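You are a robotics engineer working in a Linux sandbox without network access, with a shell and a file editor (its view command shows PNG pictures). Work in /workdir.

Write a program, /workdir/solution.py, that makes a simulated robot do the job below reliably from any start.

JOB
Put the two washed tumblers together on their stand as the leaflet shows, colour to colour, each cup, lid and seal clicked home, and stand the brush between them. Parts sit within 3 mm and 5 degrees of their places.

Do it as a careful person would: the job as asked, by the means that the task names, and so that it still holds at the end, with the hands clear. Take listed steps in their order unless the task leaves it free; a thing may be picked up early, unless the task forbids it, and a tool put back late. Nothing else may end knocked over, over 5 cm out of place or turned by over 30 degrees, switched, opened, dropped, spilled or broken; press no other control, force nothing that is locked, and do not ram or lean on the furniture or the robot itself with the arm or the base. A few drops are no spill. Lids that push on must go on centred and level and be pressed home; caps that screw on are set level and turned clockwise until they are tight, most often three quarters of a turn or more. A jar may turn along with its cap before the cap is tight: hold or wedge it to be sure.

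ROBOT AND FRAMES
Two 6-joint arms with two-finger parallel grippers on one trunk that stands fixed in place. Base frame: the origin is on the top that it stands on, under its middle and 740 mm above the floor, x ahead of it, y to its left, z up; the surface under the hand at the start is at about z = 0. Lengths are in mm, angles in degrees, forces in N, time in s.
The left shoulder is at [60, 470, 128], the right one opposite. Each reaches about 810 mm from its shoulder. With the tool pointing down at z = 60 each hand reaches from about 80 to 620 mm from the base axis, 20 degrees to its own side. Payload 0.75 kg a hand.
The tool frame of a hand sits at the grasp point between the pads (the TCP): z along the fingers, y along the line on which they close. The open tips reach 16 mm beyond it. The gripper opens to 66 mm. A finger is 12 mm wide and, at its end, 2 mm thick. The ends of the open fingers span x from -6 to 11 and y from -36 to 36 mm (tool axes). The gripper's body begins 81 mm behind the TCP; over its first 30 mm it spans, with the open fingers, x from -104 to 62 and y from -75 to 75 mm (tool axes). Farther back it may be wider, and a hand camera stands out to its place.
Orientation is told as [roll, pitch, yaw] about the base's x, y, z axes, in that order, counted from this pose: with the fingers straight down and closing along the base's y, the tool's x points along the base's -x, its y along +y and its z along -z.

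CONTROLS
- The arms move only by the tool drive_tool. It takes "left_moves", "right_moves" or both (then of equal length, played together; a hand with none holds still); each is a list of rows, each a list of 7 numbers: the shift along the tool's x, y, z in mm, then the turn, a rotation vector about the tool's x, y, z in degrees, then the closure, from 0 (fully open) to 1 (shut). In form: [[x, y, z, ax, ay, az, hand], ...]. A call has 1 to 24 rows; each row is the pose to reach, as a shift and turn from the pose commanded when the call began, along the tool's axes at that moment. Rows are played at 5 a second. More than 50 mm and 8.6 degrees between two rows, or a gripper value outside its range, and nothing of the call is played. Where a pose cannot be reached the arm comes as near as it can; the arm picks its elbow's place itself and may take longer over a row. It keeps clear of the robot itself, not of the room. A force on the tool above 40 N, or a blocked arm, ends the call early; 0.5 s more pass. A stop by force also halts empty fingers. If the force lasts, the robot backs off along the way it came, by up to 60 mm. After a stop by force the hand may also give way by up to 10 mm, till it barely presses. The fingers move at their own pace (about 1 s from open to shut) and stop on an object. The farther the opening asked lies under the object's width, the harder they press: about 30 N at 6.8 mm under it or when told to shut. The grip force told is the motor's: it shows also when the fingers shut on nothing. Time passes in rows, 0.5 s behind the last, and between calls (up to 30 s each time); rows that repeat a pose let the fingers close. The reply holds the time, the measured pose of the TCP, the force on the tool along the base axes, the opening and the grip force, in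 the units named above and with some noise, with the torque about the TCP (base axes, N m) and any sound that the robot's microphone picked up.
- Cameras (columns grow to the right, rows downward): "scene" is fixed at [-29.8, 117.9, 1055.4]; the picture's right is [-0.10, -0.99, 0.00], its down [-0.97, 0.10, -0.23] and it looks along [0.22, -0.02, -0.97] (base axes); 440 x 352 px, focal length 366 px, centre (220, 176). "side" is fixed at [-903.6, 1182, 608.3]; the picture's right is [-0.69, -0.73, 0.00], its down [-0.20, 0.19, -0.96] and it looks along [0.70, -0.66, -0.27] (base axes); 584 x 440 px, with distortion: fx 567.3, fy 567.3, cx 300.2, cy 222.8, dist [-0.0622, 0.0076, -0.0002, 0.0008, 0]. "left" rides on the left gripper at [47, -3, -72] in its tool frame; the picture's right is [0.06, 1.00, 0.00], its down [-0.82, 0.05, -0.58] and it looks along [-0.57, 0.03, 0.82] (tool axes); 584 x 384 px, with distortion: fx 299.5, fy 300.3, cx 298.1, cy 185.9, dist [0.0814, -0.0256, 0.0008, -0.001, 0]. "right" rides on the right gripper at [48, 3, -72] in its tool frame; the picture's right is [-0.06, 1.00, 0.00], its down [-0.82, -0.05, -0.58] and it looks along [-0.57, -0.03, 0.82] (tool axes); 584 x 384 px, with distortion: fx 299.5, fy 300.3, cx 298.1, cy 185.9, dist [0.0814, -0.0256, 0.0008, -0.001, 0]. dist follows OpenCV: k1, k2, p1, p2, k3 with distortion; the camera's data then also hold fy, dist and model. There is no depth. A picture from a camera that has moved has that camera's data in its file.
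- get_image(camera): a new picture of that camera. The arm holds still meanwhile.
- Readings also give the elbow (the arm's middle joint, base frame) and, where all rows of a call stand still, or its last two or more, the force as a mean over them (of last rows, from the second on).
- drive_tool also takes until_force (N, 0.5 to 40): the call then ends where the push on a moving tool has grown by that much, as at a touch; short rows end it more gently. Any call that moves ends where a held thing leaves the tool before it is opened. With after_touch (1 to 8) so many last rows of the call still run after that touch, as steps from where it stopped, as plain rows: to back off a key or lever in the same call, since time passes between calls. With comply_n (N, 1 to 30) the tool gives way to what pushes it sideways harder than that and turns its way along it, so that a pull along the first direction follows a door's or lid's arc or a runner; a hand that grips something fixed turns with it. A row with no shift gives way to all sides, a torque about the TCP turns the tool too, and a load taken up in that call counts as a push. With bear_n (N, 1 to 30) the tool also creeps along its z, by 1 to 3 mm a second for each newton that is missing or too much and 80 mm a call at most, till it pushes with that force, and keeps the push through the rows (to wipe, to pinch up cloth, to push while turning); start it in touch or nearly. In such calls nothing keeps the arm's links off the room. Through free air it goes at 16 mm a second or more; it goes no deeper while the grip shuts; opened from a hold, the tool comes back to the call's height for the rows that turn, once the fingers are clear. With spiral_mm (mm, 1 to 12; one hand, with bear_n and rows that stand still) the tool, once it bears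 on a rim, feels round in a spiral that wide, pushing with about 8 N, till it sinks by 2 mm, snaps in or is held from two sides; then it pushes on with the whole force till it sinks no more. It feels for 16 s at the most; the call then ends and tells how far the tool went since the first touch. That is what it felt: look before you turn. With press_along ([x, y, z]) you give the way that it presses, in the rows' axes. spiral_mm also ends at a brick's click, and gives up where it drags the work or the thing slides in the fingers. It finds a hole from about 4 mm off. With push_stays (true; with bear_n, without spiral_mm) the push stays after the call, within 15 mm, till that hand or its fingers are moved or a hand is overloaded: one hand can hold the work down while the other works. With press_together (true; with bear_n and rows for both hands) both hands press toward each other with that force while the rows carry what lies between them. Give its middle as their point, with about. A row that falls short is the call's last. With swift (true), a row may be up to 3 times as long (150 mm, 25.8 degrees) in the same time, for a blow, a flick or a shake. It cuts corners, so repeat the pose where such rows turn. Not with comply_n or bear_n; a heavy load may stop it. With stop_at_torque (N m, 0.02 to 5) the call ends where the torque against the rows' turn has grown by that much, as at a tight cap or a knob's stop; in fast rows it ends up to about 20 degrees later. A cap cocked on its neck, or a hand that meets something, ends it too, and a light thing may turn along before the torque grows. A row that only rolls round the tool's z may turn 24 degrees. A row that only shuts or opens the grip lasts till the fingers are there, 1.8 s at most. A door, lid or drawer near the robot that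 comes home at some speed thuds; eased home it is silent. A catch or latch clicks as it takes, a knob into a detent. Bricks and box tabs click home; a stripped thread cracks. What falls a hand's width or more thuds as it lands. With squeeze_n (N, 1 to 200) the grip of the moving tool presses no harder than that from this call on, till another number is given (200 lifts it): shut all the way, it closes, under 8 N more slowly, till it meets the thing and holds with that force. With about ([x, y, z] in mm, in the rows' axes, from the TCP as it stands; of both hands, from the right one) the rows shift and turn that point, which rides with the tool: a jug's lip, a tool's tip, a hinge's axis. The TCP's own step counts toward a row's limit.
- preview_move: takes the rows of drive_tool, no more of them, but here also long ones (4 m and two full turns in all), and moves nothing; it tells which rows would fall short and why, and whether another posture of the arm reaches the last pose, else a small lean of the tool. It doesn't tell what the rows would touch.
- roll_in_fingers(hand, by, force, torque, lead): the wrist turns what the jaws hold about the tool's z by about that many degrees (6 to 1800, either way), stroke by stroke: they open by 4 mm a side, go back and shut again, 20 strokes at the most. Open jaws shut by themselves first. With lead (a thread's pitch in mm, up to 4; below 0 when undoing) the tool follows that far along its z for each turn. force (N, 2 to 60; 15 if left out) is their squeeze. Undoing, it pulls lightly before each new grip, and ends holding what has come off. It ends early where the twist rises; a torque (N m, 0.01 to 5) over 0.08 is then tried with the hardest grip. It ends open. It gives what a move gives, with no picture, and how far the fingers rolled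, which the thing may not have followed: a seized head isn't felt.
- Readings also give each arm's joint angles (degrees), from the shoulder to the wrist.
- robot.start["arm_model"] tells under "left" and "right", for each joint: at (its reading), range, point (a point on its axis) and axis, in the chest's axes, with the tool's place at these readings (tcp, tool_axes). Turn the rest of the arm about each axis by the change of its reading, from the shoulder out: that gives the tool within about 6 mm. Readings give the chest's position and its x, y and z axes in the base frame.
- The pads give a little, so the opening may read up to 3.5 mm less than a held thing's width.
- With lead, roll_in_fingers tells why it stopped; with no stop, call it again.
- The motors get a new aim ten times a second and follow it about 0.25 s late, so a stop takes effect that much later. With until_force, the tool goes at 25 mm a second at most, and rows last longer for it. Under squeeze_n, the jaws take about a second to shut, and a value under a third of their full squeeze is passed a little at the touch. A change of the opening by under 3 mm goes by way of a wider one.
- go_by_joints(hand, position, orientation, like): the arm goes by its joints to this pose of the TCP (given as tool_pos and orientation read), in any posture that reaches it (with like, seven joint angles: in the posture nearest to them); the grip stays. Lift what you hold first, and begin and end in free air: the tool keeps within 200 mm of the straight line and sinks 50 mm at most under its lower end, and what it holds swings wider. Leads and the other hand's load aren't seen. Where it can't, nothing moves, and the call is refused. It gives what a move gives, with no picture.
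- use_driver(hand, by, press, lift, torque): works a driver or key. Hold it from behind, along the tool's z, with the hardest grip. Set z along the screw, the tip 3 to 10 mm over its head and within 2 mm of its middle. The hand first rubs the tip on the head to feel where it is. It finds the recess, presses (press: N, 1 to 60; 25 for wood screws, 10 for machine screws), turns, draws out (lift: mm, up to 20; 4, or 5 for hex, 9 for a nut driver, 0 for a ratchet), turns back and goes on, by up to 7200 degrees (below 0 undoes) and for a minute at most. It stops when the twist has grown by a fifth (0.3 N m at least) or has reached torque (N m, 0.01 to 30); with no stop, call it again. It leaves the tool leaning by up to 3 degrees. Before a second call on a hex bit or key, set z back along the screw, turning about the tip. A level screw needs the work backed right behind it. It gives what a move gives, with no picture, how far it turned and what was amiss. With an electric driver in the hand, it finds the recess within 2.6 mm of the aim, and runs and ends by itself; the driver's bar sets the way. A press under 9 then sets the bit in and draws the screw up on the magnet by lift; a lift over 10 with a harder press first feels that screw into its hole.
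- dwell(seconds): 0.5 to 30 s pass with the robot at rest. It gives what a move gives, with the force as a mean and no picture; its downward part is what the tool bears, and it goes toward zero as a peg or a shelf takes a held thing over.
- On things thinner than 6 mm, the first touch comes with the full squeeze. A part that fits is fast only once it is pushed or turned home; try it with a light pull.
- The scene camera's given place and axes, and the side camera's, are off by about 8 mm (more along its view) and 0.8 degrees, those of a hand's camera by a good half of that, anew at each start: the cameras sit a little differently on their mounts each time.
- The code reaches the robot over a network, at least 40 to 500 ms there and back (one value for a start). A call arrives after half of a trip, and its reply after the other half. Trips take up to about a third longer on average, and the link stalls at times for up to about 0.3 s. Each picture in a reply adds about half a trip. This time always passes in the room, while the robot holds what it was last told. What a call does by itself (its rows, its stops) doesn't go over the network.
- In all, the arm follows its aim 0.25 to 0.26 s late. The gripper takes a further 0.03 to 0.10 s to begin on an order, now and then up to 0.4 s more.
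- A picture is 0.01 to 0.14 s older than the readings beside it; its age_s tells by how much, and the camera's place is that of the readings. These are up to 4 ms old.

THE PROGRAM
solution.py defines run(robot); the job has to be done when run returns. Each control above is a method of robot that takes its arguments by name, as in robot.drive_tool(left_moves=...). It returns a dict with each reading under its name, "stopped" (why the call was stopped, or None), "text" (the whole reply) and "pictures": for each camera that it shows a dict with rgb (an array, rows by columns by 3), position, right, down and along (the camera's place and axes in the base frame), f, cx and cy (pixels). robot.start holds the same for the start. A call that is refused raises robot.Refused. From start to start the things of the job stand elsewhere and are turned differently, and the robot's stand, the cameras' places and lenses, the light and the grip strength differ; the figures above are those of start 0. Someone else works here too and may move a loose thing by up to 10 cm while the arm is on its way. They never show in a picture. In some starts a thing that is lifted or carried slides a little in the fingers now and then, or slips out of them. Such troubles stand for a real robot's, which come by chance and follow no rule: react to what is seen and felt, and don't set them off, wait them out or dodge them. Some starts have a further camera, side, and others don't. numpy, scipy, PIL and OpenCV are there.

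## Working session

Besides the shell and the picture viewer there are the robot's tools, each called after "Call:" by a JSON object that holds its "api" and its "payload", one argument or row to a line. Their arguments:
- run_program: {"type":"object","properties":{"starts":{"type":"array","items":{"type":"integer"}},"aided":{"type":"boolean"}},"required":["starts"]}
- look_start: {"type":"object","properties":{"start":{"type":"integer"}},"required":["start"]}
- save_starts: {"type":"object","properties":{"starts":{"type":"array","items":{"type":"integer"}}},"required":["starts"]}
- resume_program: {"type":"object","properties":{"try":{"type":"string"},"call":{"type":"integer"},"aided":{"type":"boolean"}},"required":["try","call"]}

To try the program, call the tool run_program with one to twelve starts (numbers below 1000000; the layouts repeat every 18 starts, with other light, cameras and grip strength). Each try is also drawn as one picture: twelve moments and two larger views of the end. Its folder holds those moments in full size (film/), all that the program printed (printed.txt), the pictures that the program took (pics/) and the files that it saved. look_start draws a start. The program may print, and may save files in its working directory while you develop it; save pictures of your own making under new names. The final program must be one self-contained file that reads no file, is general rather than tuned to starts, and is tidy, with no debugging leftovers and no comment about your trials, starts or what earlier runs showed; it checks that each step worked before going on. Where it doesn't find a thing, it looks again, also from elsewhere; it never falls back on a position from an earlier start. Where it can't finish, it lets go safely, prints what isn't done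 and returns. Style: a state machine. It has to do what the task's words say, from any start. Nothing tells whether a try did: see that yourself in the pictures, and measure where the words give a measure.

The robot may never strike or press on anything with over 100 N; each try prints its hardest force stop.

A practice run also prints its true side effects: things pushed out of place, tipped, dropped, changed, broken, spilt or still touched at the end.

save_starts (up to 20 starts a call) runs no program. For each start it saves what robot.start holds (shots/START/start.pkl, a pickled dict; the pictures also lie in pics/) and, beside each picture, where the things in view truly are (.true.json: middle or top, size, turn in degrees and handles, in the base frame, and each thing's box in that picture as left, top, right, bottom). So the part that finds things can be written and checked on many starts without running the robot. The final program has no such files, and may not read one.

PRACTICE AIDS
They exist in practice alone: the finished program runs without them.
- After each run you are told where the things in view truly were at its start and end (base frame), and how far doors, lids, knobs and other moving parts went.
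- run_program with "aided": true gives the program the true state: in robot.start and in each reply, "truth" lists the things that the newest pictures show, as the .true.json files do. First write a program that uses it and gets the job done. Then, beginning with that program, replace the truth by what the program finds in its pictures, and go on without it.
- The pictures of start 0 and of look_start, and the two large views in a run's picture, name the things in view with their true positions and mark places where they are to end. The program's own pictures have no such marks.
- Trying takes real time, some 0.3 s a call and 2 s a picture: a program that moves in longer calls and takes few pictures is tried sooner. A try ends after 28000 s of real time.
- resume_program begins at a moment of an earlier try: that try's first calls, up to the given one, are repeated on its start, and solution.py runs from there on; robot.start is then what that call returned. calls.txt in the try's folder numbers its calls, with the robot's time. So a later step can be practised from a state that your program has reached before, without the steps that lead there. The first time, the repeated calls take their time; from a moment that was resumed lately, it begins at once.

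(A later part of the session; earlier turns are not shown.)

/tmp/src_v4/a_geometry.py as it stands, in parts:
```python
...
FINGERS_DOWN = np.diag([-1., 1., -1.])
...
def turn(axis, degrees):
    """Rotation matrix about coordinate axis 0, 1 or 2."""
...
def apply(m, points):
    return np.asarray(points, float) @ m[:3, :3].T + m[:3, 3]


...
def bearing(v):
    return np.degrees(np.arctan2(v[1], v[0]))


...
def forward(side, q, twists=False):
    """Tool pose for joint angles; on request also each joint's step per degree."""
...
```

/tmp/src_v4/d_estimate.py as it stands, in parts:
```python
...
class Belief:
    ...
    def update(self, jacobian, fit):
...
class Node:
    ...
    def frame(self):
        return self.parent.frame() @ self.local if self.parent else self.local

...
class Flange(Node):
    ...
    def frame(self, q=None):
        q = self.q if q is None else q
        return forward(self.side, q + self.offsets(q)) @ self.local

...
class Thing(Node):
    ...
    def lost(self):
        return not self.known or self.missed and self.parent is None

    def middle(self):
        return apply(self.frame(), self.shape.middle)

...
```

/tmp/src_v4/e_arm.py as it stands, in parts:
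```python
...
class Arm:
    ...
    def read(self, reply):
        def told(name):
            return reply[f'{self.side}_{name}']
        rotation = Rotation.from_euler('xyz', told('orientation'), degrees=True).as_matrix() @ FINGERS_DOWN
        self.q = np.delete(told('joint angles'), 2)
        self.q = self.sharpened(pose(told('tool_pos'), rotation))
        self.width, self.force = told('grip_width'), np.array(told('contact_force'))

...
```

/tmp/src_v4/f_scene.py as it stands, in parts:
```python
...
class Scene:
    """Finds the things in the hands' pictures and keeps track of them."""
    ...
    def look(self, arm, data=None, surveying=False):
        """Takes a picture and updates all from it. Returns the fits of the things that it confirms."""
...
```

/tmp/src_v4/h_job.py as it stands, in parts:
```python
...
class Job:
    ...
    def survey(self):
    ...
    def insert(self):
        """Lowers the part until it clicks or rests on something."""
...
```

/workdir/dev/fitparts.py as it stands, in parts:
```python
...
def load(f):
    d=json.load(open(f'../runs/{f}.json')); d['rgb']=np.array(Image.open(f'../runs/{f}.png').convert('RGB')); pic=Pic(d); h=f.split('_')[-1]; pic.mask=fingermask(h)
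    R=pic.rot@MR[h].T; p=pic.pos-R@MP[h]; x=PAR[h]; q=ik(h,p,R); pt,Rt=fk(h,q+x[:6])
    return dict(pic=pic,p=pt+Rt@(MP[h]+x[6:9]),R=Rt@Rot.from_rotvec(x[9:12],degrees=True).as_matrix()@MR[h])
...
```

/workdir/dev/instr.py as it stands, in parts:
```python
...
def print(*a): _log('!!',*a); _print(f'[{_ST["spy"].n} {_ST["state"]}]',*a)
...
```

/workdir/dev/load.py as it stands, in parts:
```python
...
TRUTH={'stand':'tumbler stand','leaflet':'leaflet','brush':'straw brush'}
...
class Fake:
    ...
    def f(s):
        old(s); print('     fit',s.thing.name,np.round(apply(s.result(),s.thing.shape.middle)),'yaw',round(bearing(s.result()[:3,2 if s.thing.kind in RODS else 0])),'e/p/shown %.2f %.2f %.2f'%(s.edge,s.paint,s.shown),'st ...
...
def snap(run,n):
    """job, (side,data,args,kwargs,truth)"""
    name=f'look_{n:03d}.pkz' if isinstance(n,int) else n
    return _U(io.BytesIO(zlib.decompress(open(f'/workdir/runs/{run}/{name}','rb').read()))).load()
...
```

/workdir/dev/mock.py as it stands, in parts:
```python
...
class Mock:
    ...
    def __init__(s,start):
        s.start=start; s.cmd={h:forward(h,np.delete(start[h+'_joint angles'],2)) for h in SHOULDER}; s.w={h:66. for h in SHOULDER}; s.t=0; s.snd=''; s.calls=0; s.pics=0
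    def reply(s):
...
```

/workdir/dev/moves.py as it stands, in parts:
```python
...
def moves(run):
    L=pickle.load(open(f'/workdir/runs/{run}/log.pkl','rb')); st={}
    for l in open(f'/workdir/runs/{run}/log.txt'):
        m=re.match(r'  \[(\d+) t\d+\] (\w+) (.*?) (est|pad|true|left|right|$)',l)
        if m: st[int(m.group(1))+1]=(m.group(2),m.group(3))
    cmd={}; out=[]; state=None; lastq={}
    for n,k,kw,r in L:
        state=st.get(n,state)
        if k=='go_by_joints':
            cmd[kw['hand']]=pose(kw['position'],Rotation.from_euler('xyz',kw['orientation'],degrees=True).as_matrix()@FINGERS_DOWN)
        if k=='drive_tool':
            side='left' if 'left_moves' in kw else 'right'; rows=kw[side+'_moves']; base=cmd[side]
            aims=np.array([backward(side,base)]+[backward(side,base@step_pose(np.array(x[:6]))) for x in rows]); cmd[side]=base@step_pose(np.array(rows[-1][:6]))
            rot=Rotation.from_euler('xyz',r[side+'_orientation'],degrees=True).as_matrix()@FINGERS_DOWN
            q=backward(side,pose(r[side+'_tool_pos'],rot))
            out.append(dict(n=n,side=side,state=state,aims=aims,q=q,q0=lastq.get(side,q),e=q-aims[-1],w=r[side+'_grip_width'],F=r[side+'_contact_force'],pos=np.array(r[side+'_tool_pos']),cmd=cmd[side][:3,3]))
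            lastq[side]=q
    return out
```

```bash
cd /workdir; cat src/h_job.py
```

```text
# ----------------------------------------------------------------- the job

# Poses to look at the table from: degrees toward the middle, mm from the shoulder, lean.
SURVEY = ((0, 230, -15), (28, 230, -15), (52, 280, -8), (72, 260, -12))
SWEEP = [(swing, *stance) for swing in (-25, 0, 20, 40, 60, 80, 100) for stance in ((215, -20), (350, -2))]
TRIES = 12


def lookout(arm, swing, distance, lean):
    heading = swing * -np.sign(SHOULDER[arm.side][1])
    return pose(SHOULDER[arm.side] * [1, 1, 0] + turn(2, heading) @ [distance, 0, 250], leaning(heading, lean))


class Job:
    """The state machine. Each state does one step and returns the next state; any trouble leads to recover."""

    def __init__(self, robot):
        self.link = Link(robot)
        self.scene = Scene(self.link)
        self.planner = Planner(self.scene)
        self.parts = list(self.scene.parts.values())        # in the leaflet's order
        self.home = set()           # parts that sit in their place, clicked if they click
        self.doubted = set()        # parts that had clicked and may have popped out again
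        self.tries = dict.fromkeys(self.parts, 0)
        self.silent = dict.fromkeys(self.parts, 0)          # presses in a row that brought no click
        self.inspections = self.setbacks = 0
        self.part, (self.watcher, self.arm) = self.parts[0], self.scene.arms.values()
        self.plan = self.hover = self.facing = self.origin = None

    def run(self):
        state = self.survey
        while state:
            try:
                state = state()
            except (Trouble, np.linalg.LinAlgError) as trouble:
                print(f'{state.__name__} ({self.part.name}): {trouble}')
                state = self.recover

    # -- getting about

    def travel(self, arm, frame):
        goal, other = arm.solve(frame), self.scene.other(arm)
        if goal is None:
            raise Trouble(f'the {arm.side} hand cannot reach its goal')
        legs = self.planner.route(arm, goal)
        if legs is None:
            self.park(other)
            legs = self.planner.route(arm, goal, thorough=True)
        if legs is None:
            raise Trouble(f'no clear way for the {arm.side} hand')
        arm.move(*legs)

    def park(self, arm):
        goal = arm.solve(lookout(arm, *SURVEY[0]))
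        legs = np.abs(goal - arm.q).max() > 3 and self.planner.route(arm, goal, thorough=True)
        if legs:
            arm.move(*legs)

    def make_room(self, *frames):
        """Parks the watching hand if it is near where the working hand is going."""
        room = Room(self.scene, self.scene.things, (self.watcher, self.watcher.q))
        bodies = [self.arm.body(q) for q in map(self.arm.solve, frames) if q is not None]
        if any((room.from_arm(points) - berth).min() < 28 for points, berth in bodies):
            self.park(self.watcher)

    def post(self, arm, target, watched, busy=(), across=UP):
        """Brings the arm's camera to where it sees the watched things."""
        legs = self.planner.watch_post(arm, target, watched, busy, across)
        if legs:
            arm.move(*legs)
        if arm.closure:
            arm.set_fingers(Arm.OPEN)

    def look_both(self):
        return {**self.scene.look(self.watcher), **self.scene.look(self.arm)}

    def shows(self, part):
        """Whether the part is where it is taken to be; each hand in turn goes to look."""
        for arm in sorted(self.scene.arms.values(), key=lambda arm: arm is self.arm):
            self.post(arm, part.middle(), [(part, part.frame())])
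            if part in self.scene.look(arm):
                return True
        return False

    # -- the part in hand

    @property
    def handling(self):
        return HANDLING[self.part.kind]

    def pick_frame(self):
        return self.planner.pick_frame(self.part, self.plan.pick_heading, self.plan.lean, self.plan.end_over)

    def destination(self):
        """Where the part is to go, and how deep it enters there."""
        if self.plan.spot is not None:
            return self.plan.spot, 0.
        return self.planner.seat(self.part), self.handling.entry

    def place_frame(self, height):
        """The fingers' frame that holds the part at a height over its destination."""
        seat, axis = self.destination()[0], self.facing @ self.part.local[:3, 2]
        righting = unit(np.cross(axis, seat[:3, 2])) * angle_between(axis, seat[:3, 2])
        rotation = step_pose(np.r_[0, 0, 0, righting])[:3, :3] @ self.facing
        return pose(seat[:3, 3] + UP * height, rotation) @ pose(-self.part.local[:3, 3])

    def way_down(self):
        """The fingers' frames over the destination, in it and at its mouth."""
        entry = self.destination()[1]
        return [self.place_frame(height) for height in (entry + HOVER - 4, 0, entry + 5)]

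    def watch(self, across):
        """Posts the other hand's camera where it sees the part go in."""
        seat, entry = self.destination()
        watched = [(self.part, raised(seat, entry + 5))]
        if self.plan.spot is None:
            watched.append((self.planner.support(self.part), self.planner.support(self.part).frame()))
        busy = [q for q in map(self.arm.solve, self.way_down()) if q is not None]
        self.post(self.watcher, seat[:3, 3] + UP * entry, watched, busy, across)

    def height(self):
        return self.arm.frame()[2] @ self.part.local[:, 3] - self.destination()[0][2, 3]

    def holding(self):
        return -5 < self.arm.width - self.handling.width < 2.5

    def off_seat(self, part):
        """How far the part's foot, or its middle, is beside its place."""
        point = part.shape.middle * (part.parent is None)
        return np.hypot(*(apply(part.frame(), point) - self.planner.seat(part)[:3, 3])[:2])

    def has_entered(self):
        """Whether a rod's foot is in its hole: one that meets the rim swings aside with hardly any force."""
        self.part.loosen(self.part.spread((.3, .1, .3, .3, 1.5, .3)))
        return self.part in self.scene.look(self.watcher) and self.off_seat(self.part) < 5

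    def lodge(self, part):
        """Takes the part to sit in its seat, within the play that it has there."""
        play = .1 if part in self.home and HANDLING[part.kind].press else HANDLING[part.kind].play
        tilt = 1 if part.kind in RODS else .1
        part.put(self.planner.support(part), self.planner.seat(part), (play, play, play / 2, tilt, tilt, 0))
        part.fast = part.kind not in RODS

    def jostle(self):
        """A hand has been at work on the stand, which may have shifted, as may the parts in their seats."""
        self.scene.stand.loosen(self.scene.stand.spread((.7, .7, 0, 0, 0, .4)))
        for part in self.parts:
            if self.planner.seated(part) and part.colour == self.part.colour:
                self.lodge(part)

    def listen(self):
        """Books what was heard. A pop does not tell which joint came apart; the lowest is the weakest."""
        while self.link.sounds:
            joints = [part for part in self.parts if HANDLING[part.kind].press and self.part.colour in (part.colour, '')]
            if self.link.sounds.pop(0) == 'pop':
                self.doubt(joints)
                continue
            for part in sorted(joints, key=lambda part: part is not self.part):
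                if part not in self.home and self.off_seat(part) < 8:
                    self.home.add(part)
                    self.doubted.discard(part)
                    self.silent[part] = 0
                    break

    def doubt(self, parts):
        """Marks the first of these parts that is home to be pressed once more."""
        for part in parts:
            if part in self.home and HANDLING[part.kind].press and self.silent[part] < 2:
                self.home.remove(part)
                self.doubted.add(part)
                return

    def bear(self, limit):
        """Bears down harder step by step, till a click, till the part gives way or up to the limit."""
        arm = self.arm
        rest, top = arm.aim, arm.frame()[2, 3]
        for force in np.arange(3, limit + 1, 3):
            self.listen()
            if self.part in self.home or arm.frame()[2, 3] < top - 2.5:
                break
            arm.push(rest, force)
        self.listen()

    # -- states

    def survey(self):
        for arm in self.scene.arms.values():
            self.scene.look(arm, self.link.robot.start['pictures'][arm.side], surveying=True)
        for arm in self.scene.arms.values():
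            for stance in SURVEY[::-1]:
                self.travel(arm, lookout(arm, *stance))
                self.scene.look(arm, surveying=True)
        return self.choose

    def choose(self):
        """Takes up the first part that is not home and has something to go into."""
        self.listen()
        for part in self.parts:
            support = self.planner.support(part)
            ready = support is self.scene.stand or self.planner.seated(support)
            if part not in self.home and self.tries[part] < TRIES and ready:
                self.part, self.setbacks = part, 0
                self.tries[part] += 1
                if part.lost() or self.scene.stand.lost():
                    return self.search
                return self.check if self.planner.seated(part) and not self.handling.press else self.prepare
        return self.inspect

    def search(self):
        """Looks for the stand or the part: in its seat, round the place where it was last, and all over the table."""
        wanted = self.scene.stand if self.scene.stand.lost() else self.part
        views = [(arm, lookout(arm, *stance)) for arm in self.scene.arms.values() for stance in SWEEP]
        if wanted.known:
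            last = wanted.frame()
            views.sort(key=lambda view: np.linalg.norm(apply(view[1], (-100, 0, 240)) - wanted.middle()))
            if wanted is self.part and self.off_seat(wanted) < 40:
                self.lodge(wanted)
                if self.shows(wanted):
                    return self.check
                self.scene.lose(wanted, last)
        for arm, frame in views:
            with contextlib.suppress(Trouble):
                self.travel(arm, frame)
                if arm.closure:
                    arm.set_fingers(Arm.OPEN)
                self.scene.look(arm)
            if not wanted.lost():
                return self.choose
        self.tries[self.part] += 3
        raise Trouble(f'the {wanted.name} is nowhere to be seen')

    def prepare(self):
        part = self.part
        self.plan = self.planner.regrip(part, self.arm) if self.planner.seated(part) else self.planner.plan(part)
        if self.plan is None:
            part.missed = True
            raise Trouble('no hand can take it to its place')
        self.arm, self.watcher = self.plan.arm, self.scene.other(self.plan.arm)
        self.hover = raised(self.pick_frame(), self.planner.pick_rise(part))
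        self.make_room(self.pick_frame(), self.hover)
        return self.approach

    def approach(self):
        """Hovers over the part and makes sure that it is still there."""
        arm, part, expected = self.arm, self.part, self.part.middle()
        if abs(arm.width - self.handling.opening) > 2:
            arm.set_fingers(self.handling.opening)
        self.travel(arm, self.hover)
        if part not in self.scene.look(arm) and not self.planner.seated(part):
            part.missed = True
            raise Trouble('it is not where it was')
        return self.grasp if np.linalg.norm(part.middle() - expected) < 12 else self.choose

    def grasp(self):
        arm, part, goal = self.arm, self.part, self.pick_frame()
        arm.settle(raised(goal, self.planner.pick_rise(part) - HOVER + 6), PAD, 1.)
        arm.settle(goal, PAD, 1.5)
        arm.set_fingers(0)
        if not self.holding():
            arm.set_fingers(self.handling.opening)
            part.missed = True
            raise Trouble('the fingers did not close on it')
        return self.tighten if self.planner.seated(part) else self.lift

    def tighten(self):
        """Presses a part home that sits in its seat but has not clicked, or may have popped out."""
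        arm, part = self.arm, self.part
        self.bear(self.handling.press)
        arm.relax()
        arm.set_fingers(self.handling.opening)
        arm.glide(raised(self.pick_frame(), self.planner.pick_rise(part)), ease=6)
        self.listen()
        if part in self.doubted:
            self.silent[part] += 1
            self.doubted.remove(part)
            self.home.add(part)
            self.doubt(sorted((p for p in self.parts if p.colour == part.colour or p.kind == 'cup'),
                              key=lambda p: (self.silent[p], p.colour != part.colour)))
        self.jostle()
        return self.choose

    def lift(self):
        arm, part, frame = self.arm, self.part, self.part.frame()
        if self.plan.end_over:
            frame = frame @ pose(UP * part.shape.height, turn(1, 180))
        self.origin = frame, arm.frame()[:3, :3]
        off_centre = (inverse(arm.frame()) @ frame @ [0, 0, self.handling.tips, 1])[1]
        arm.flange.moved_to(arm.q)
        part.put(arm.fingers, pose(-off_centre * arm.frame()[:3, 1]) @ frame, (1.5, .5, 1.5, 1, 1.5, 1), arm.frame() @ pose(PAD))
        arm.held, self.hover = part, raised(arm.frame(), HOVER + 12)
        arm.glide(self.hover, ease=6)
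        return self.carry

    def carry(self):
        """Brings the part over its destination. A rod may swing between the pads, so it is watched along their line."""
        arm, part, (seat, entry) = self.arm, self.part, self.destination()
        if seat is self.origin[0]:
            self.facing = self.origin[1]
        else:
            heading = self.planner.best_place(Room(self.scene), arm, part, self.plan.lean, seat, entry)[1]
            if heading is None:
                raise Trouble('the hand has no room at its place')
            self.facing = leaning(heading, self.plan.lean)
        frames = self.way_down()
        self.make_room(*frames)
        self.travel(arm, frames[0])
        self.hover = frames[0]
        self.watch(np.cross(self.facing[:, 1], UP) if part.kind in RODS else UP)
        return self.aim

    def aim(self):
        """Measures the part in the fingers and its seat, and brings the one just over the other."""
        part, (expected, entry) = self.part, self.destination()
        part.loosen(part.spread((1.5, .3, 1.5, .5, 2.5, .5)))
        if part not in self.look_both() or not self.holding():
            raise Trouble('it does not show in the fingers')
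        if self.scene.stand.lost() or np.linalg.norm((self.destination()[0] - expected)[:3, 3]) > 12:
            raise Trouble('the stand is not where it was')
        self.arm.glide(self.place_frame(entry + 10))
        if part.kind in RODS:
            self.watch(expected[:3, 3] - self.watcher.camera.frame()[:3, 3])
        self.look_both()
        self.arm.settle(self.place_frame(entry + 4), part.local[:3, 3], .7)
        return self.insert

    def insert(self):
        """Lowers the part until it clicks or rests on something."""
        arm, part, (seat, entry) = self.arm, self.part, self.destination()
        press = self.handling.press * (self.plan.spot is None)
        deep_enough = min(entry - 3, 6) if entry else np.inf
        moving, entered = True, False
        while moving and part not in self.home and self.height() > -5:
            before = self.height()
            if not 12 < before < entry - 7:
                arm.creep(part.local[:3, 3], seat[:3, 3] + UP * (before - 4.5))
            elif entered or part.kind not in RODS or (entered := self.has_entered()):
                arm.glide(self.place_frame(max(before - 40, 7)), pace=12, learn=False)
            else:
                raise Trouble('it has slid past its hole')
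            self.listen()
            if before - self.height() < 1.5:
                self.bear(press if press and self.height() < deep_enough else 6)
                moving = before - self.height() > 2.5
        if part not in self.home and self.height() > deep_enough:
            raise Trouble('it does not go in')
        return self.release

    def release(self):
        arm, part, seat = self.arm, self.part, self.destination()[0]
        self.hover = raised(arm.frame(), HOVER + (part.shape.height - self.handling.tips if upright(seat) else 30))
        arm.held = None
        if self.plan.spot is None:
            self.lodge(part)
            self.jostle()
        else:
            part.put(None, seat, self.scene.room_to_be(part, 3, 2))
        arm.relax()
        arm.set_fingers(self.handling.opening)
        arm.glide(self.hover, ease=6)
        return self.check

    def check(self):
        """Sees that the part is where it was let go. One that does not click is home once it is seen in its seat."""
        part = self.part
        self.listen()
        seen = part in self.look_both() or part in self.home or self.shows(part)
        if not seen:
            self.scene.lose(part, part.frame())
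            raise Trouble('it does not show where it was let go')
        if self.planner.seated(part) and part.kind == 'brush' and self.off_seat(part) > 8:
            part.put(None, part.frame(), self.scene.room_to_be(part, 3, 2))
            raise Trouble('it stands beside its tube')
        if self.planner.seated(part) and not self.handling.press:
            self.home.add(part)
        return self.choose

    def recover(self):
        """After a trouble: tries again with the part in hand, puts it back, or starts anew."""
        arm, part = self.arm, self.part
        if arm.held and not self.holding():
            self.scene.lose(part, part.frame())
            self.home.discard(part)
            arm.held, self.setbacks = None, 0
        self.setbacks += 1
        if not arm.held:
            return self.withdraw if self.setbacks < 3 else self.choose
        if self.setbacks > 7:
            return self.let_go
        if self.setbacks > 4:
            self.plan.spot = self.origin[0]
        return self.withdraw

    def withdraw(self):
        """Goes straight up from where the hand was at work."""
        arm = self.arm
        if arm.closure == 1 and not arm.held:
            arm.set_fingers(self.handling.opening)
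        if self.hover is not None:
            off = (self.hover - arm.frame())[:3, 3]
            if off[2] > 3 and np.hypot(*off[:2]) < 30:
                arm.glide(raised(arm.frame(), off[2]), ease=6)
        return self.carry if arm.held else self.choose

    def let_go(self):
        """The last resort: lowers the part onto what is below it, and opens the fingers there."""
        arm, part = self.arm, self.part
        arm.held, self.hover, self.setbacks = None, arm.frame(), 0
        top = np.inf
        while arm.frame()[2, 3] < top - 4 and arm.straight(raised(arm.frame(), -12)):
            top = arm.frame()[2, 3]
            arm.glide(raised(arm.frame(), -12), learn=False)
        arm.relax()
        self.scene.lose(part, part.frame())
        arm.set_fingers(Arm.OPEN)
        return self.withdraw

    def inspect(self):
        """Looks at the finished work from both sides, and goes back to what is amiss."""
        self.inspections += 1
        if self.inspections > 3 or not self.home:
            return self.finish
        seen = set()
        for arm in self.scene.arms.values():
            self.post(arm, self.scene.stand.middle() + UP * 70, [(part, part.frame()) for part in self.home])
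            seen |= set(self.scene.look(arm))
        amiss = {part for part in self.home - seen if part.missed and not self.shows(part)}
        for part in amiss:
            if not any(other.rests_on(part) for other in self.home - amiss):
                self.home.remove(part)
                self.scene.lose(part, part.frame())
        return self.choose if amiss or self.link.sounds else self.finish

    def finish(self):
        undone = [part.name for part in self.parts if part not in self.home]
        print('Not done: ' + ', '.join(undone) if undone else 'All parts are in their places.')
        for arm in self.scene.arms.values():
            with contextlib.suppress(Trouble):
                self.park(arm)


def run(robot):
    Job(robot).run()
```

```bash
cd /workdir; cat dev/instr.py dev/load.py dev/replay.py dev/ovs.py dev/ed.py dev/regress.py dev/sounds.py
```

```text
# ======== dev instrumentation ========
import pickle,time,io,os,zlib
np.set_printoptions(precision=2,suppress=True,linewidth=200)
TRUTH={'stand':'tumbler stand','leaflet':'leaflet','brush':'straw brush'}
for _c in COLOURS:
    for _k,_n in dict(boot='silicone boot',cup='tumbler',lid='tumbler lid',seal='straw seal',straw='straw').items(): TRUTH[f'{_c} {_k}']=f'{_c} {_n}'
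_NS=globals()
class _P(pickle.Pickler):
    def persistent_id(s,o):
        if isinstance(o,type) and _NS.get(o.__name__) is o and o.__module__==_NS['__name__']: return ('cls',o.__name__)
        if isinstance(o,_Spy): return ('robot',)
class _Spy:
    def __init__(s,robot): s._r=robot; s.start=robot.start; s.Refused=robot.Refused; s.n=0; s.clock=0; s.truth={}; s.log=[]; s.note(robot.start)
    def note(s,r):
        s.clock=r.get('clock',s.clock)
        if 'truth' in r:
            t=r['truth']; s.truth={x['name']:x for x in (t['things'] if isinstance(t,dict) else t)}
    def __getattr__(s,k):
        f=getattr(s._r,k)
        def g(**kw):
            s.n+=1; r=f(**kw); s.note(r); s.log.append((s.n,k,kw,{a:b for a,b in r.items() if a!='pictures'}))
            if k!='get_image':
                side='left' if 'left_moves' in kw or kw.get('hand')=='left' else 'right'; job=s.job; ex=''
                if job.part and TRUTH[job.part.name] in s.truth:
                    t=s.truth[TRUTH[job.part.name]]; ex=f"true {[int(v) for v in t['centre']]} t{t['tilt']}"
                    if job.arm and job.arm.held and job.arm.side==side and _ST['state'] in('aim','insert','release'):
                        ex+=f' rel {_rel(job,s)}'
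                if _ST['state'] in LOUD or r['stopped'] or r.get('heard'):
                    _log(f'      #{s.n} t{s.clock:.0f} {side[0]} z{r[side+"_tool_pos"][2]:.1f} F{r[side+"_contact_force"]} w{r[side+"_grip_width"]} {ex} {r["stopped"] or ""} {str(r.get("heard","")).upper()}')
            elif r.get('heard'): _log('      HEARD in picture',r['heard'])
            return r
        return g
_ST={'n':0,'state':''}
_F=open('log.txt','w')
_print=print
def _log(*a): _print(*a,file=_F,flush=True)
def print(*a): _log('!!',*a); _print(f'[{_ST["spy"].n} {_ST["state"]}]',*a)
def _bottom(t,h):
    return np.array(t['centre'])
def _rel(job,spy):
    """true middle of the part relative to its true place"""
    p=job.part; sup=job.planner.support(p); a,b=spy.truth.get(TRUTH[p.name]),spy.truth.get(TRUTH[sup.name])
    if not(a and b): return ''
    if sup.kind=='stand': at=np.array(b['centre'])*[1,1,0]+turn(2,b['yaw'])@(RING_AT[p.colour] if p.colour else TUBE_AT)
    else: at=np.array(b['centre'])+UP*(HANDLING[p.kind].seat-sup.shape.height/2)
    return np.round(np.array(a['centre'])-UP*p.shape.height/2-at).astype(int).tolist()
def _snap(job,name,extra=None):
    b=io.BytesIO(); _P(b).dump((job,extra)); open(name,'wb').write(zlib.compress(b.getvalue(),1))
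def overlay(scene,arm,data,fits,scale=1,label=''):
    im=cv2.resize(data['rgb'][::-1,::-1,::-1],None,fx=scale,fy=scale,interpolation=cv2.INTER_CUBIC).copy(); view=scene.view(arm); W=arm.lens.size-1
    cs,_=cv2.findContours(view.mask[::-1,::-1].copy(),cv2.RETR_LIST,cv2.CHAIN_APPROX_SIMPLE); cv2.drawContours(im,[(c*scale).astype(np.int32) for c in cs],-1,(90,90,0),1)
    for t in scene.things:
        if not t.known: continue
        pts,_,_,sh=view.edges(t,t.frame())
        if not len(pts): continue
        u=(W-arm.lens.project(apply(inverse(view.camera)@t.frame(),pts))+.5)*scale-.5; f=fits.get(t); col=(255,0,255) if f else (0,0,255) if t.missed else (0,255,255)
        for p in u: cv2.circle(im,tuple(np.round(p*16).astype(int).tolist()),8,col,-1,cv2.LINE_AA,4)
        cv2.putText(im,t.kind[:3]+(f' {f.edge*100:.0f}/{f.paint*100:.0f}/{f.shown*100:.0f}' if f else ''),tuple(np.clip(u.min(0)-[0,3],[0,10],None).astype(int).tolist()),0,.38,(0,255,0),1,cv2.LINE_AA)
    if scene.leaflet.frame is not None:
        f=apply(inverse(view.camera),scene.leaflet.face()[[0,1,3,2]])
        for a,b in zip(f,np.roll(f,1,0)):
            P=np.linspace(a,b,40); P=P[P[:,2]>30]
            for p in (W-arm.lens.project(P))*scale: cv2.circle(im,tuple(np.clip(p,-99,9999).astype(int).tolist()),1,(255,255,0),-1)
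    cv2.putText(im,label,(4,im.shape[0]-5),0,.45,(0,255,255),1,cv2.LINE_AA)
    return im
def _short(t): return t.colour[:1]+t.kind[:3]
def run(robot):
    spy=_ST['spy']=_Spy(robot); job=spy.job=Job(spy); st=_ST; look=Scene.look; t00=time.process_time(); first=dict(spy.truth)
    def mylook(scene,arm,data=None,*a,**k):
        data=data or scene.link.call('get_image',camera=arm.side)['pictures'][arm.side]; st['n']+=1; n=st['n']
        _snap(job,f'look_{n:03d}.pkz',(arm.side,data,a,k,spy.truth)); t0=time.process_time()
        fits=look(scene,arm,data,*a,**k); dt=time.process_time()-t0
        cv2.imwrite(f'ov_{n:03d}.jpg',overlay(scene,arm,data,fits,1,f'{n} {arm.side} {st["state"]} {job.part.name if job.part else ""}'),[1,92])
        out=[]
        for t in scene.things:
            if t in fits or (t.known and t.missed):
                e=np.round(t.middle()-spy.truth[TRUTH[t.name]]['centre']).astype(int).tolist() if TRUTH[t.name] in spy.truth else ''
                out.append(f'{_short(t)}:'+(f'{fits[t].score*100:.0f}' if t in fits else 'MISS')+str(e).replace(' ',''))
        _log(f'    look {n} {arm.side} {dt:.1f}s',' '.join(out))
        return fits
    Scene.look=mylook
    def wrap(name):
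        f=getattr(Job,name)
        def g(s):
            st['state']=name; ex=''
            if name=='approach': ex=f'{s.arm.side} lean {s.plan.lean} cost {s.plan.cost:.0f} spot {None if s.plan.spot is None else s.plan.spot[:2,3]}'
            if name in('release','insert') and s.arm.held:
                fr=s.arm.frame()@s.part.local; ex=f"est {fr[:3,3]-s.destination()[0][:3,3]} axis {np.degrees(fr[:2,2])} true {_rel(s,spy)}"
            if name in('lift','tighten'): ex=f"pad off {apply(s.arm.frame(),PAD)-apply(s.pick_frame(),PAD)}"
            if name=='choose' and s.part and s.planner.seated(s.part): ex=f'true {_rel(s,spy)} home {s.part in s.home} doubted {[p.name for p in s.doubted]}'
            _log(f'  [{spy.n} t{spy.clock:.0f}] {name} {s.part.name if s.part else ""} {ex}')
            return f(s)
        g.__name__=name; setattr(Job,name,g)
    for name in STATES:
        if hasattr(Job,name): wrap(name)
    try: job.run()
    finally:
        pickle.dump(spy.log,open('log.pkl','wb')); _snap(job,'end.pkz'); print('cpu',round(time.process_time()-t00),'clock',spy.clock,'looks',st['n'])
STATES='survey choose search prepare approach grasp tighten lift carry aim insert release check recover withdraw let_go inspect finish'.split()
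LOUD=('insert','grasp','release','tighten','aim','lift')
"""exec the src files in one namespace, plus debugging helpers"""
import glob,pickle,json,sys,time,os
for _f in sorted(glob.glob('/workdir/src/*.py')): exec(compile(open(_f).read(),_f,'exec'))
np.set_printoptions(precision=2,suppress=True,linewidth=170)
TRUTH={'stand':'tumbler stand','leaflet':'leaflet','brush':'straw brush'}
for c in COLOURS:
    for k,n in dict(boot='silicone boot',cup='tumbler',lid='tumbler lid',seal='straw seal',straw='straw').items(): TRUTH[f'{c} {k}']=f'{c} {n}'
class Fake:
    def __init__(s,start): s.start=start
def overlay(scene,arm,data,fits,scale=1,label=''):
    im=cv2.resize(data['rgb'][::-1,::-1,::-1],None,fx=scale,fy=scale,interpolation=cv2.INTER_CUBIC).copy(); view=scene.view(arm); W=arm.lens.size-1
    cs,_=cv2.findContours(view.mask[::-1,::-1].copy(),cv2.RETR_LIST,cv2.CHAIN_APPROX_SIMPLE); cv2.drawContours(im,[(c*scale).astype(np.int32) for c in cs],-1,(90,90,0),1)
    for t in scene.things:
        if not t.known: continue
        pts,_,_,sh=view.edges(t,t.frame())
        if not len(pts): continue
        u=(W-arm.lens.project(apply(inverse(view.camera)@t.frame(),pts))+.5)*scale-.5; f=fits.get(t); col=(255,0,255) if f else (0,0,255) if t.missed else (0,255,255)
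        for p in u: cv2.circle(im,tuple(np.round(p*16).astype(int).tolist()),8,col,-1,cv2.LINE_AA,4)
        cv2.putText(im,t.kind[:3]+(f' {f.edge*100:.0f}/{f.paint*100:.0f}/{f.shown*100:.0f}' if f else ''),tuple(np.clip(u.min(0)-[0,3],[0,10],None).astype(int).tolist()),0,.38,(0,255,0),1,cv2.LINE_AA)
    if scene.leaflet.frame is not None:
        f=apply(inverse(view.camera),scene.leaflet.face()[[0,1,3,2]])
        for a,b in zip(f,np.roll(f,1,0)):
            P=np.linspace(a,b,40); P=P[P[:,2]>30]
            for p in (W-arm.lens.project(P))*scale: cv2.circle(im,tuple(np.clip(p,-99,9999).astype(int).tolist()),1,(255,255,0),-1)
    cv2.putText(im,label,(4,im.shape[0]-5),0,.45,(0,255,255),1,cv2.LINE_AA)
    return im
def sheet(ims,cols,out='/tmp/m.png'):
    ims=ims+[ims[0]*0]*(-len(ims)%cols); cv2.imwrite(out,np.vstack([np.hstack(ims[i:i+cols]) for i in range(0,len(ims),cols)]))
def errors(scene,truth):
    out={}
    for t in scene.things:
        if t.known and TRUTH[t.name] in truth:
            c=truth[TRUTH[t.name]]['centre']; m=apply(t.frame(),[96,0,133]) if t.kind=='leaflet' else t.middle()
            out[t.name+('?' if t.missed else '')]=np.round(m-c,1).tolist()
    if scene.leaflet.frame is not None and 'leaflet' in truth: out['leaflet']=np.round(apply(scene.leaflet.frame,[96,0,133])-truth['leaflet']['centre']).tolist()
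    return out
def verbose():
    old=Fit.refine
    def f(s):
        old(s); print('     fit',s.thing.name,np.round(apply(s.result(),s.thing.shape.middle)),'yaw',round(bearing(s.result()[:3,2 if s.thing.kind in RODS else 0])),'e/p/shown %.2f %.2f %.2f'%(s.edge,s.paint,s.shown),'step',s.step); return s
    Fit.refine=f
if os.environ.get('V'): verbose()
import zlib,io
class _U(pickle.Unpickler):
    def persistent_load(s,p): return globals()[p[1]] if p[0]=='cls' else None
def snap(run,n):
    """job, (side,data,args,kwargs,truth)"""
    name=f'look_{n:03d}.pkz' if isinstance(n,int) else n
    return _U(io.BytesIO(zlib.decompress(open(f'/workdir/runs/{run}/{name}','rb').read()))).load()
def reshape(job):
    sc=job.scene; sc.stand.shape=stand_shape(); sc.stand.fast=False
    for (k,c),t in sc.parts.items(): t.shape=part_shape(k,c); t.fast=getattr(t,"fast",False)
    for a in sc.arms.values(): a.fingers.shape=finger_shape(66.)
def zoom(fit,data,z=5,size=(400,400)):
    """crop round a fit: green found edges, red not found"""
    px,nr=fit.outline(); off,found=fit.picture.nearest_edges(px,nr,1.5); c=(px.min(0)+px.max(0))/2
    z=min(z,.9*min(np.array(size)/np.ptp(px,axis=0))); M=np.array([[-z,0,size[0]/2+z*c[0]],[0,-z,size[1]/2+z*c[1]]])
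    im=cv2.warpAffine(data['rgb'][...,::-1].copy(),M,size,flags=cv2.INTER_CUBIC); im=(255*(im/255)**.7).astype(np.uint8); blur=np.hypot(.2,.12*fit.scale)
    for p,o,f in zip(px@M[:,:2].T+M[:,2],off,found): cv2.circle(im,tuple(np.round(p*16).astype(int).tolist()),20,(0,255,0) if f and abs(o)<.45+1.2*blur else (0,255,255) if f else (0,0,255),-1,cv2.LINE_AA,4)
    cv2.putText(im,f'{fit.thing.name} e{fit.edge:.2f} p{fit.paint:.2f} s{fit.shown:.2f}',(3,12),0,.45,(255,255,255),1,cv2.LINE_AA)
    return im
exec(open('/workdir/dev/load.py').read())
def replay(run,n,names=None,z=5):
    job,(side,data,a,k,truth)=snap(run,n); reshape(job); sc=job.scene; arm=sc.arms[side]
    fits=[]; old=Fit.solve
    def f(s):
        r=old(s); fits.append(s); return r
    Fit.solve=f
    try: got=sc.look(arm,data,*a,**k)
    finally: Fit.solve=old
    ims=[]
    for ft in fits:
        if ft.usable and (not names or ft.thing.name in names):
            print(n,side,ft.thing.name,'step',ft.step,'sd',np.sqrt(np.diag(ft.cov)),'e/p/s %.2f %.2f %.2f scale %.2f'%(ft.edge,ft.paint,ft.shown,ft.scale)); ims.append(zoom(ft,data,z))
    return job,ims,truth
if __name__=='__main__':
    ims=[]
    for spec in sys.argv[1:]:
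        run,n,names=spec.split(':'); ims+=replay(run,int(n),names.split(',') if names else None)[1]
    sheet(ims,min(len(ims),4))
exec(open('dev/load.py').read())
import sys
run=sys.argv[1]; ns=list(map(int,sys.argv[2:]))
sheet([cv2.imread(f'runs/{run}/ov_{n:03d}.jpg') for n in ns],2 if len(ns)<=4 else 3)
def sub(p,*pairs):
    s=open(p).read()
    for a,b in pairs:
        assert s.count(a)==1,(p,a,s.count(a)); s=s.replace(a,b)
    open(p,'w').write(s)
def between(p,a,b,new):
    s=open(p).read(); i=s.index(a); j=s.index(b,i) if b else len(s); open(p,'w').write(s[:i]+new+s[j:])
"""replay looks with the present src; usage: regress.py OUT FILTER RUN..."""
exec(open('/workdir/dev/load.py').read())
out,flt,*runs=sys.argv[1:]; res={}
for run in runs:
    for f in sorted(glob.glob(f'/workdir/runs/{run}/look_*.pkz')):
        n=int(f[-7:-4]); job,(side,data,a,k,truth)=snap(run,n)
        if flt=='rod' and not (job.arm.held and job.part.kind in RODS): continue
        if flt.isdigit() and n%int(flt): continue
        reshape(job); sc=job.scene; fits=sc.look(sc.arms[side],data,*a,**k)
        err={t.name:t.middle()-truth[TRUTH[t.name]]['centre'] for t in fits if TRUTH[t.name] in truth and t.kind!='stand'}
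        res[run,n]={t.name:(round(fits[t].score,2),err.get(t.name)) for t in fits}
pickle.dump(res,open(out,'wb'))
import sys,re,glob
for d in sys.argv[1:]:
    st=''; out=[]
    for l in open(d+'/log.txt'):
        m=re.match(r'  \[(\d+) t\d+\] (\w+) (\w+)? ?(\w+)?',l)
        if m: st=m.group(2)[:3]+':'+(m.group(3) or '')[:1]+(m.group(4) or '')[:3]
        if 'SNAP' in l or 'POP' in l or 'THUD' in l:
            f=re.search(r'F\[.*?, .*?, (.*?)\]',l); s=''.join(w[0] for w in re.findall('SNAP|POP|THUD',l))
            out.append(f'{st}={s}({float(f.group(1)):.0f})' if f else f'{st}={s}')
    print(d.split('/')[-1],' '.join(out))
```

```bash
cd /workdir; grep -v '^      #' runs/023_start33/log.txt | cut -c1-260 | head -24; echo ...; grep -v '^      #' runs/023_start33/log.txt | cut -c1-220 | grep -n -i 'brush' | head -60
```

```text
  [0 t0] survey teal boot 
    look 1 left 1.9s sta:70[-7,17,6] tcup:73[7,4,-1] ocup:78[8,7,-1]
    look 2 right 1.5s sta:52[17,14,6] olid:65[-34,2,0]
    look 3 left 1.0s oboo:61[34,18,0]
    look 4 left 1.1s oboo:82[21,7,0] tcup:59[18,13,-1] ocup:76[15,15,0] tlid:88[15,6,0]
    look 5 left 0.7s tcup:70[18,12,-1] ocup:85[14,13,0] tsea:68[12,15,-1]
    look 6 left 0.6s 
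    look 7 right 1.4s tboo:82[-8,15,0] olid:MISS[-53,9,0]
    look 8 right 1.8s sta:MISS[10,20,6] tboo:70[6,37,0] olid:72[-15,-37,0] osea:65[-9,19,-1]
    look 9 right 2.8s sta:64[76,-29,6] tboo:63[39,22,0] olid:62[22,-48,0] osea:MISS[-12,15,-1] tstr:93[-28,-54,-3]
    look 10 right 2.0s olid:88[46,-52,0] osea:MISS[-11,15,-1] tstr:97[3,-52,-3] ostr:89[22,-41,-3] bru:87[12,-51,-1]
  [18 t35] choose teal boot 
  [18 t35] prepare teal boot 
  [18 t35] approach teal boot right lean 0 cost 3 spot None
    look 11 right 0.7s sta:MISS[72,-29,6] tboo:66[5,29,0] osea:81[-10,10,-1]
  [20 t41] choose teal boot 
  [20 t41] search teal boot 
    look 12 right 1.5s sta:74[39,6,6] oboo:MISS[20,3,0] olid:91[-18,-12,0]
  [22 t44] choose teal boot 
  [22 t44] prepare teal boot 
  [22 t44] approach teal boot right lean 0 cost 3 spot None
    look 13 right 1.3s sta:MISS[39,6,6] tboo:94[-1,17,1] oboo:MISS[20,3,0] osea:80[-16,0,-1]
  [24 t48] choose teal boot 
  [24 t48] search teal boot 
...
526:  [528 t862] prepare brush 
527:  [528 t862] approach brush right lean -90 cost 12 spot None
529:  [532 t874] choose brush 
530:  [532 t874] prepare brush 
531:  [532 t874] approach brush right lean 100 cost 10 spot None
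533:  [535 t884] grasp brush 
534:  [538 t888] lift brush pad off [ 0.8  -0.79 -0.62]
535:  [539 t890] carry brush 
536:  [543 t905] aim brush 
541:  [553 t914] insert brush est [ 1.37  2.09 53.88] axis [-2.08 -1.77] true [-2, -4, 45]
542:!! insert (brush): it does not go in
543:  [556 t916] recover brush 
544:  [556 t916] withdraw brush 
545:  [557 t918] carry brush 
546:  [558 t919] aim brush 
551:  [568 t927] insert brush est [-0.57 -2.02 45.44] axis [-0.3   0.53] true [-1, -5, 36]
553:!! insert (brush): it does not go in
554:  [575 t934] recover brush 
555:  [575 t934] withdraw brush 
556:  [576 t936] carry brush 
557:  [577 t937] aim brush 
562:  [587 t946] insert brush est [ 1.02  1.92 53.03] axis [-0.39 -0.69] true [0, -2, 45]
563:!! insert (brush): it does not go in
564:  [590 t948] recover brush 
565:  [590 t948] withdraw brush 
566:  [591 t949] carry brush 
567:  [592 t950] aim brush 
572:  [598 t955] insert brush est [ 0.05  0.25 48.96] axis [ 0.1  -0.11] true [0, -2, 49]
573:!! insert (brush): it does not go in
574:  [602 t959] recover brush 
575:  [602 t959] withdraw brush 
576:  [603 t960] carry brush 
577:  [604 t961] aim brush 
582:  [610 t966] insert brush est [-0.67  0.03 48.55] axis [ 0.05 -0.05] true [-1, 1, 48]
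584:  [620 t974] release brush est [0.97 0.77 0.39] axis [-1.19 -0.07] true [-1, 1, 0]
585:  [623 t978] check brush 
588:  [625 t978] choose brush true [1, -2, 0] home True doubted []
589:  [625 t978] inspect brush 
592:  [630 t991] finish brush 
```

```bash
cd /workdir; cat > dev/survey.py <<'EOF'
"""offline replay of the survey; usage: survey.py RUN..."""
exec(open('/workdir/dev/load.py').read())
def shots(run,ns=range(1,11)):
    out=[]
    for n in ns:
        job,(side,data,a,k,truth)=snap(run,n)
        out.append((side,data,{s:(arm.q,arm.width) for s,arm in job.scene.arms.items()},truth))
    return out
class FakeLink:
    def __init__(s,start): s.robot=Fake(start); s.arms={}
def fresh(run):
    start=pickle.load(open(f'/workdir/runs/{run}/log.pkl','rb'))[0][3]   # any reading
    job,_=snap(run,1); old=job.scene
    start=dict(start)
    start['pictures']={side:data for side,data,_,_ in shots(run,(1,2))}
    for side,arm in old.arms.items():
        tool=forward(side,arm.q)
        start[side+'_joint angles']=np.insert(arm.q,2,0); start[side+'_tool_pos']=tool[:3,3]; start[side+'_grip_width']=66.
        start[side+'_orientation']=Rotation.from_matrix(tool[:3,:3]@FINGERS_DOWN).as_euler('xyz',degrees=True)
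    return Scene(FakeLink(start))
def short(t): return t.colour[:1]+t.kind[:3]
def report(sc,truth):
    """errors after taking out the common planar motion"""
    known=[t for t in sc.things if not t.lost() and TRUTH[t.name] in truth]
    A=np.array([t.middle() for t in known]); B=np.array([truth[TRUTH[t.name]]['centre'] for t in known],float)
    w=np.ones(len(A))
    for _ in range(8):
        a0,b0=w@A/w.sum(),w@B/w.sum(); H=((A-a0)[:,:2].T*w)@(B-b0)[:,:2]; ang=np.degrees(np.arctan2(H[0,1]-H[1,0],H[0,0]+H[1,1]))
        E=(A-a0)@turn(2,ang).T+b0-B; e=np.hypot(*E[:,:2].T); w=1/(1+(e/4)**2)
    yaw=(bearing(sc.stand.frame()[:3,0])+ang-truth['tumbler stand']['yaw']+180)%360-180 if not sc.stand.lost() else np.nan
    leaf=None if sc.leaflet.frame is None or 'leaflet' not in truth else np.round(apply(sc.leaflet.frame,[96,0,133])-truth['leaflet']['centre'])[:2].astype(int).tolist()
    return f"gauge {np.round(a0-b0)[:2]} {ang:+.1f} standyaw {yaw:+.1f} rms {np.sqrt(np.mean(np.minimum(e,10)**2)):.1f} bad {[(short(t),int(x)) for t,x in zip(known,e) if x>7]} lost {[short(t) for t in sc.things if t.lost()]} leaf {leaf}"
def replay_survey(run,verbose=False,upto=10):
    sc=fresh(run); truth={}; t0=time.process_time()
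    for n,(side,data,state,tr) in enumerate(shots(run,range(1,upto+1)),1):
        for s,(q,w) in state.items(): sc.arms[s].q,sc.arms[s].width=q,w
        truth.update(tr)
        fits=sc.look(sc.arms[side],data,surveying=True)
        if verbose: print(n,side,' '.join(f'{short(t)}:{f.score*100:.0f}/{f.shown*100:.0f}'+str(np.round(t.middle()-truth[TRUTH[t.name]]['centre']).astype(int).tolist()[:2] if TRUTH[t.name] in truth else '').replace(' ','') for t,f in fits.items()))
    if hasattr(sc,'review'): sc.review()
    print(run,report(sc,truth),f'{time.process_time()-t0:.0f}s',flush=True)
    return sc,truth
if __name__=='__main__':
    for run in sys.argv[1:]: replay_survey(run.split('/')[-1],len(sys.argv)==2)
EOF
export OMP_NUM_THREADS=1; ls runs | grep -E '^02[123]_' > /tmp/runs.txt; (head -15 /tmp/runs.txt | xargs python dev/survey.py > /tmp/svA.txt 2>&1 &  tail -n +16 /tmp/runs.txt | xargs python dev/survey.py > /tmp/svB.txt 2>&1; wait); cat /tmp/svA.txt /tmp/svB.txt
```

```text
021_start1 gauge [4. 2.] +0.0 standyaw -0.1 rms 1.3 bad [] lost [] leaf [9, -9] 6s
021_start15 gauge [ 1. -4.] +0.5 standyaw +0.0 rms 1.1 bad [] lost [] leaf [-1, -1] 7s
021_start3 gauge [ 1. -3.] +0.5 standyaw +0.5 rms 1.4 bad [] lost [] leaf [-5, -8] 6s
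021_start4 gauge [ 1. -3.] +0.6 standyaw +0.7 rms 1.3 bad [] lost ['tboo'] leaf [4, 4] 7s
021_start6 gauge [ 1. -2.] -0.2 standyaw +0.2 rms 0.9 bad [] lost [] leaf [3, -5] 7s
021_start8 gauge [ 4. -0.] -0.0 standyaw +0.3 rms 1.0 bad [] lost [] leaf [6, -5] 7s
022_start10 gauge [ 6. -0.] -0.3 standyaw +0.2 rms 0.5 bad [] lost ['tboo'] leaf [3, -7] 7s
022_start11 gauge [-1. -0.] -0.2 standyaw -0.1 rms 0.9 bad [] lost [] leaf [-3, -2] 5s
022_start12 gauge [ 4. -3.] +0.2 standyaw +0.6 rms 1.4 bad [] lost [] leaf [6, -9] 9s
022_start13 gauge [ 4. -1.] -0.0 standyaw -0.1 rms 2.0 bad [] lost [] leaf [5, -1] 7s
022_start14 gauge [4. 3.] -0.4 standyaw -0.0 rms 0.8 bad [] lost [] leaf [5, 11] 8s
022_start16 gauge [-5. -1.] +0.0 standyaw -0.2 rms 1.0 bad [] lost [] leaf [6, -1] 7s
022_start17 gauge [-3.  0.] +0.3 standyaw -0.3 rms 1.5 bad [] lost [] leaf [-3, -4] 8s
022_start2 gauge [-5. -3.] +0.1 standyaw -0.4 rms 1.1 bad [] lost [] leaf [-2, -11] 8s
022_start6 gauge [ 1. -2.] -0.2 standyaw +0.2 rms 0.8 bad [] lost [] leaf [3, -5] 7s
022_start7 gauge [ 1. -2.] +0.3 standyaw +0.2 rms 0.9 bad [] lost [] leaf [2, -1] 7s
022_start8 gauge [ 4. -0.] -0.0 standyaw +0.3 rms 1.0 bad [] lost [] leaf [3, -3] 7s
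022_start9 gauge [-2. -3.] +0.2 standyaw -0.2 rms 1.9 bad [] lost [] leaf [-7, 2] 6s
023_start18 gauge [ 2. -2.] +0.7 standyaw -0.4 rms 1.1 bad [] lost [] leaf [1, 1] 7s
023_start19 gauge [5. 3.] +0.1 standyaw -0.1 rms 1.0 bad [] lost [] leaf [9, -3] 7s
023_start21 gauge [ 1. -3.] +0.5 standyaw +0.6 rms 1.5 bad [] lost [] leaf [1, -20] 8s
023_start22 gauge [ 0. -3.] +0.5 standyaw +0.3 rms 0.9 bad [] lost [] leaf [1, -2] 6s
023_start23 gauge [1. 3.] -0.5 standyaw -0.1 rms 0.8 bad [] lost [] leaf [-7, 5] 7s
023_start25 gauge [ 2. -1.] +0.2 standyaw +0.1 rms 0.9 bad [] lost [] leaf [-2, 1] 6s
023_start28 gauge [ 6. -1.] -0.3 standyaw +0.2 rms 3.1 bad [('ocup', 153)] lost ['tboo'] leaf [3, -8] 9s
023_start33 gauge [15.  7.] -1.9 standyaw -17.0 rms 7.4 bad [('sta', 62), ('tboo', 21), ('olid', 64), ('tstr', 71), ('ostr', 51), ('bru', 65)] lost ['osea'] leaf [73, -80] 11s
023_start35 gauge [-4.  1.] +0.2 standyaw -0.4 rms 0.9 bad [] lost [] leaf [-6, -4] 6s
023_start36 gauge [ 3. -3.] +0.7 standyaw -0.2 rms 1.3 bad [] lost ['bru'] leaf [1, -10] 8s
023_start37 gauge [7. 2.] -0.0 standyaw +0.1 rms 1.8 bad [] lost [] leaf [3, 2] 7s
023_start39 gauge [ 0. -2.] +0.4 standyaw -0.4 rms 3.3 bad [('tlid', 388)] lost ['tboo'] leaf [-5, -9] 7s
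```

```bash
cd /workdir; export OMP_NUM_THREADS=1; for r in 023_start28 023_start36 023_start39; do python dev/survey.py $r; done; python dev/ovs.py 023_start28 1 2 3 4 7 8
```

```text
1 left sta:73/42[27,-32] ocup:79/100[-69,-146]
2 right 
3 left sta:55/55[22,-34] tcup:94/100[-4,-8] tlid:84/100[-4,-6] oboo:86/100[-8,-5]
4 left tlid:95/100[-3,-6] ocup:93/100[-70,-147] tcup:93/100[-3,-8] tsea:85/100[-2,-6]
5 left tlid:94/87[-3,-7]
6 left tsea:94/76[-1,-8]
7 right oboo:89/100[-1,-6] tcup:100/39[1,-7] tlid:63/100[0,-6] olid:87/87[1,-8] osea:67/62[0,-8]
8 right sta:78/100[6,-4] osea:77/87[7,-4] oboo:95/100[6,-4] olid:93/45[7,-3] ocup:91/78[-61,-142] tcup:88/70[5,-3] ostr:98/62[11,-6]
9 right osea:62/100[7,-2] ostr:98/100[7,-3] olid:95/100[7,-1] oboo:93/46[6,-2] tstr:98/61[8,-4]
10 right tstr:97/100[8,-2] ostr:98/100[8,-1] osea:60/100[7,-1] bru:93/100[7,-1]
023_start28 gauge [ 6. -1.] -0.3 standyaw +0.2 rms 3.1 bad [('ocup', 153)] lost ['tboo'] leaf [3, -8] 9s
1 left tcup:77/88[2,-5] tsea:78/100[2,-2]
2 right 
3 left sta:89/57[1,1] oboo:89/100[1,3] tlid:88/100[3,2] tboo:69/100[-1,2]
4 left sta:81/100[3,-3] tlid:84/100[6,-2] oboo:95/92[4,0] tcup:89/34[5,-3] tboo:66/55[0,-2] olid:75/100[0,-6]
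5 left tlid:89/94[6,-1] tsea:71/100[7,-1] oboo:99/100[4,0] tcup:82/100[6,-3] ocup:91/100[8,-2]
6 left tsea:69/100[7,-1] tlid:92/100[7,-2] ocup:74/45[9,-3]
7 right sta:69/79[0,-6] tboo:88/100[-3,-5] oboo:73/42[2,-1] ostr:100/100[-8,-5]
8 right sta:69/93[3,-4] ostr:97/100[-3,-4] tboo:86/100[1,-3] olid:90/100[1,-6]
9 right ostr:99/100[-2,-3] olid:89/100[1,-5] tstr:100/86[-3,-4]
10 right tstr:100/52[-3,-3] ostr:98/76[-1,-3] osea:73/62[0,-4]
023_start36 gauge [ 3. -3.] +0.7 standyaw -0.2 rms 1.3 bad [] lost ['bru'] leaf [1, -10] 7s
1 left sta:80/46[-21,2] ocup:73/100[4,-6] tlid:59/62[221,-302] tsea:68/100[12,6]
2 right sta:82/100[-6,2] olid:97/66[-12,-1] tstr:96/42[-17,-1] ostr:95/76[-15,0]
3 left sta:71/54[-5,-3] tsea:62/100[0,0] tlid:68/39[232,-296] oboo:79/100[-4,-1]
4 left sta:67/100[-3,-3] tsea:66/92[2,-1] ocup:81/78[3,-3] oboo:88/100[-3,-1] tlid:62/100[235,-296] tcup:67/100[0,-4]
5 left tsea:68/100[2,-3] ocup:90/66[2,-5] tcup:89/24[0,-5]
6 left 
7 right sta:90/32[0,-3] oboo:96/100[0,-2] olid:74/35[-2,-5] tcup:83/25[2,-3]
8 right sta:82/100[1,-2] ostr:100/46[-3,-3] olid:100/43[-1,-4] oboo:98/56[1,-1] tcup:82/65[2,-2] osea:86/100[-1,-3]
9 right sta:100/28[0,-2] osea:76/100[-1,-3] ostr:99/100[-2,-4] tstr:98/65[-3,-4] olid:97/100[-1,-4] tlid:64/100[241,-308]
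10 right ostr:100/100[-2,-3] tstr:100/100[-2,-4] osea:75/100[-1,-3] bru:96/100[-2,-4]
023_start39 gauge [ 0. -2.] +0.4 standyaw -0.4 rms 3.3 bad [('tlid', 388)] lost ['tboo'] leaf [-5, -9] 6s
```

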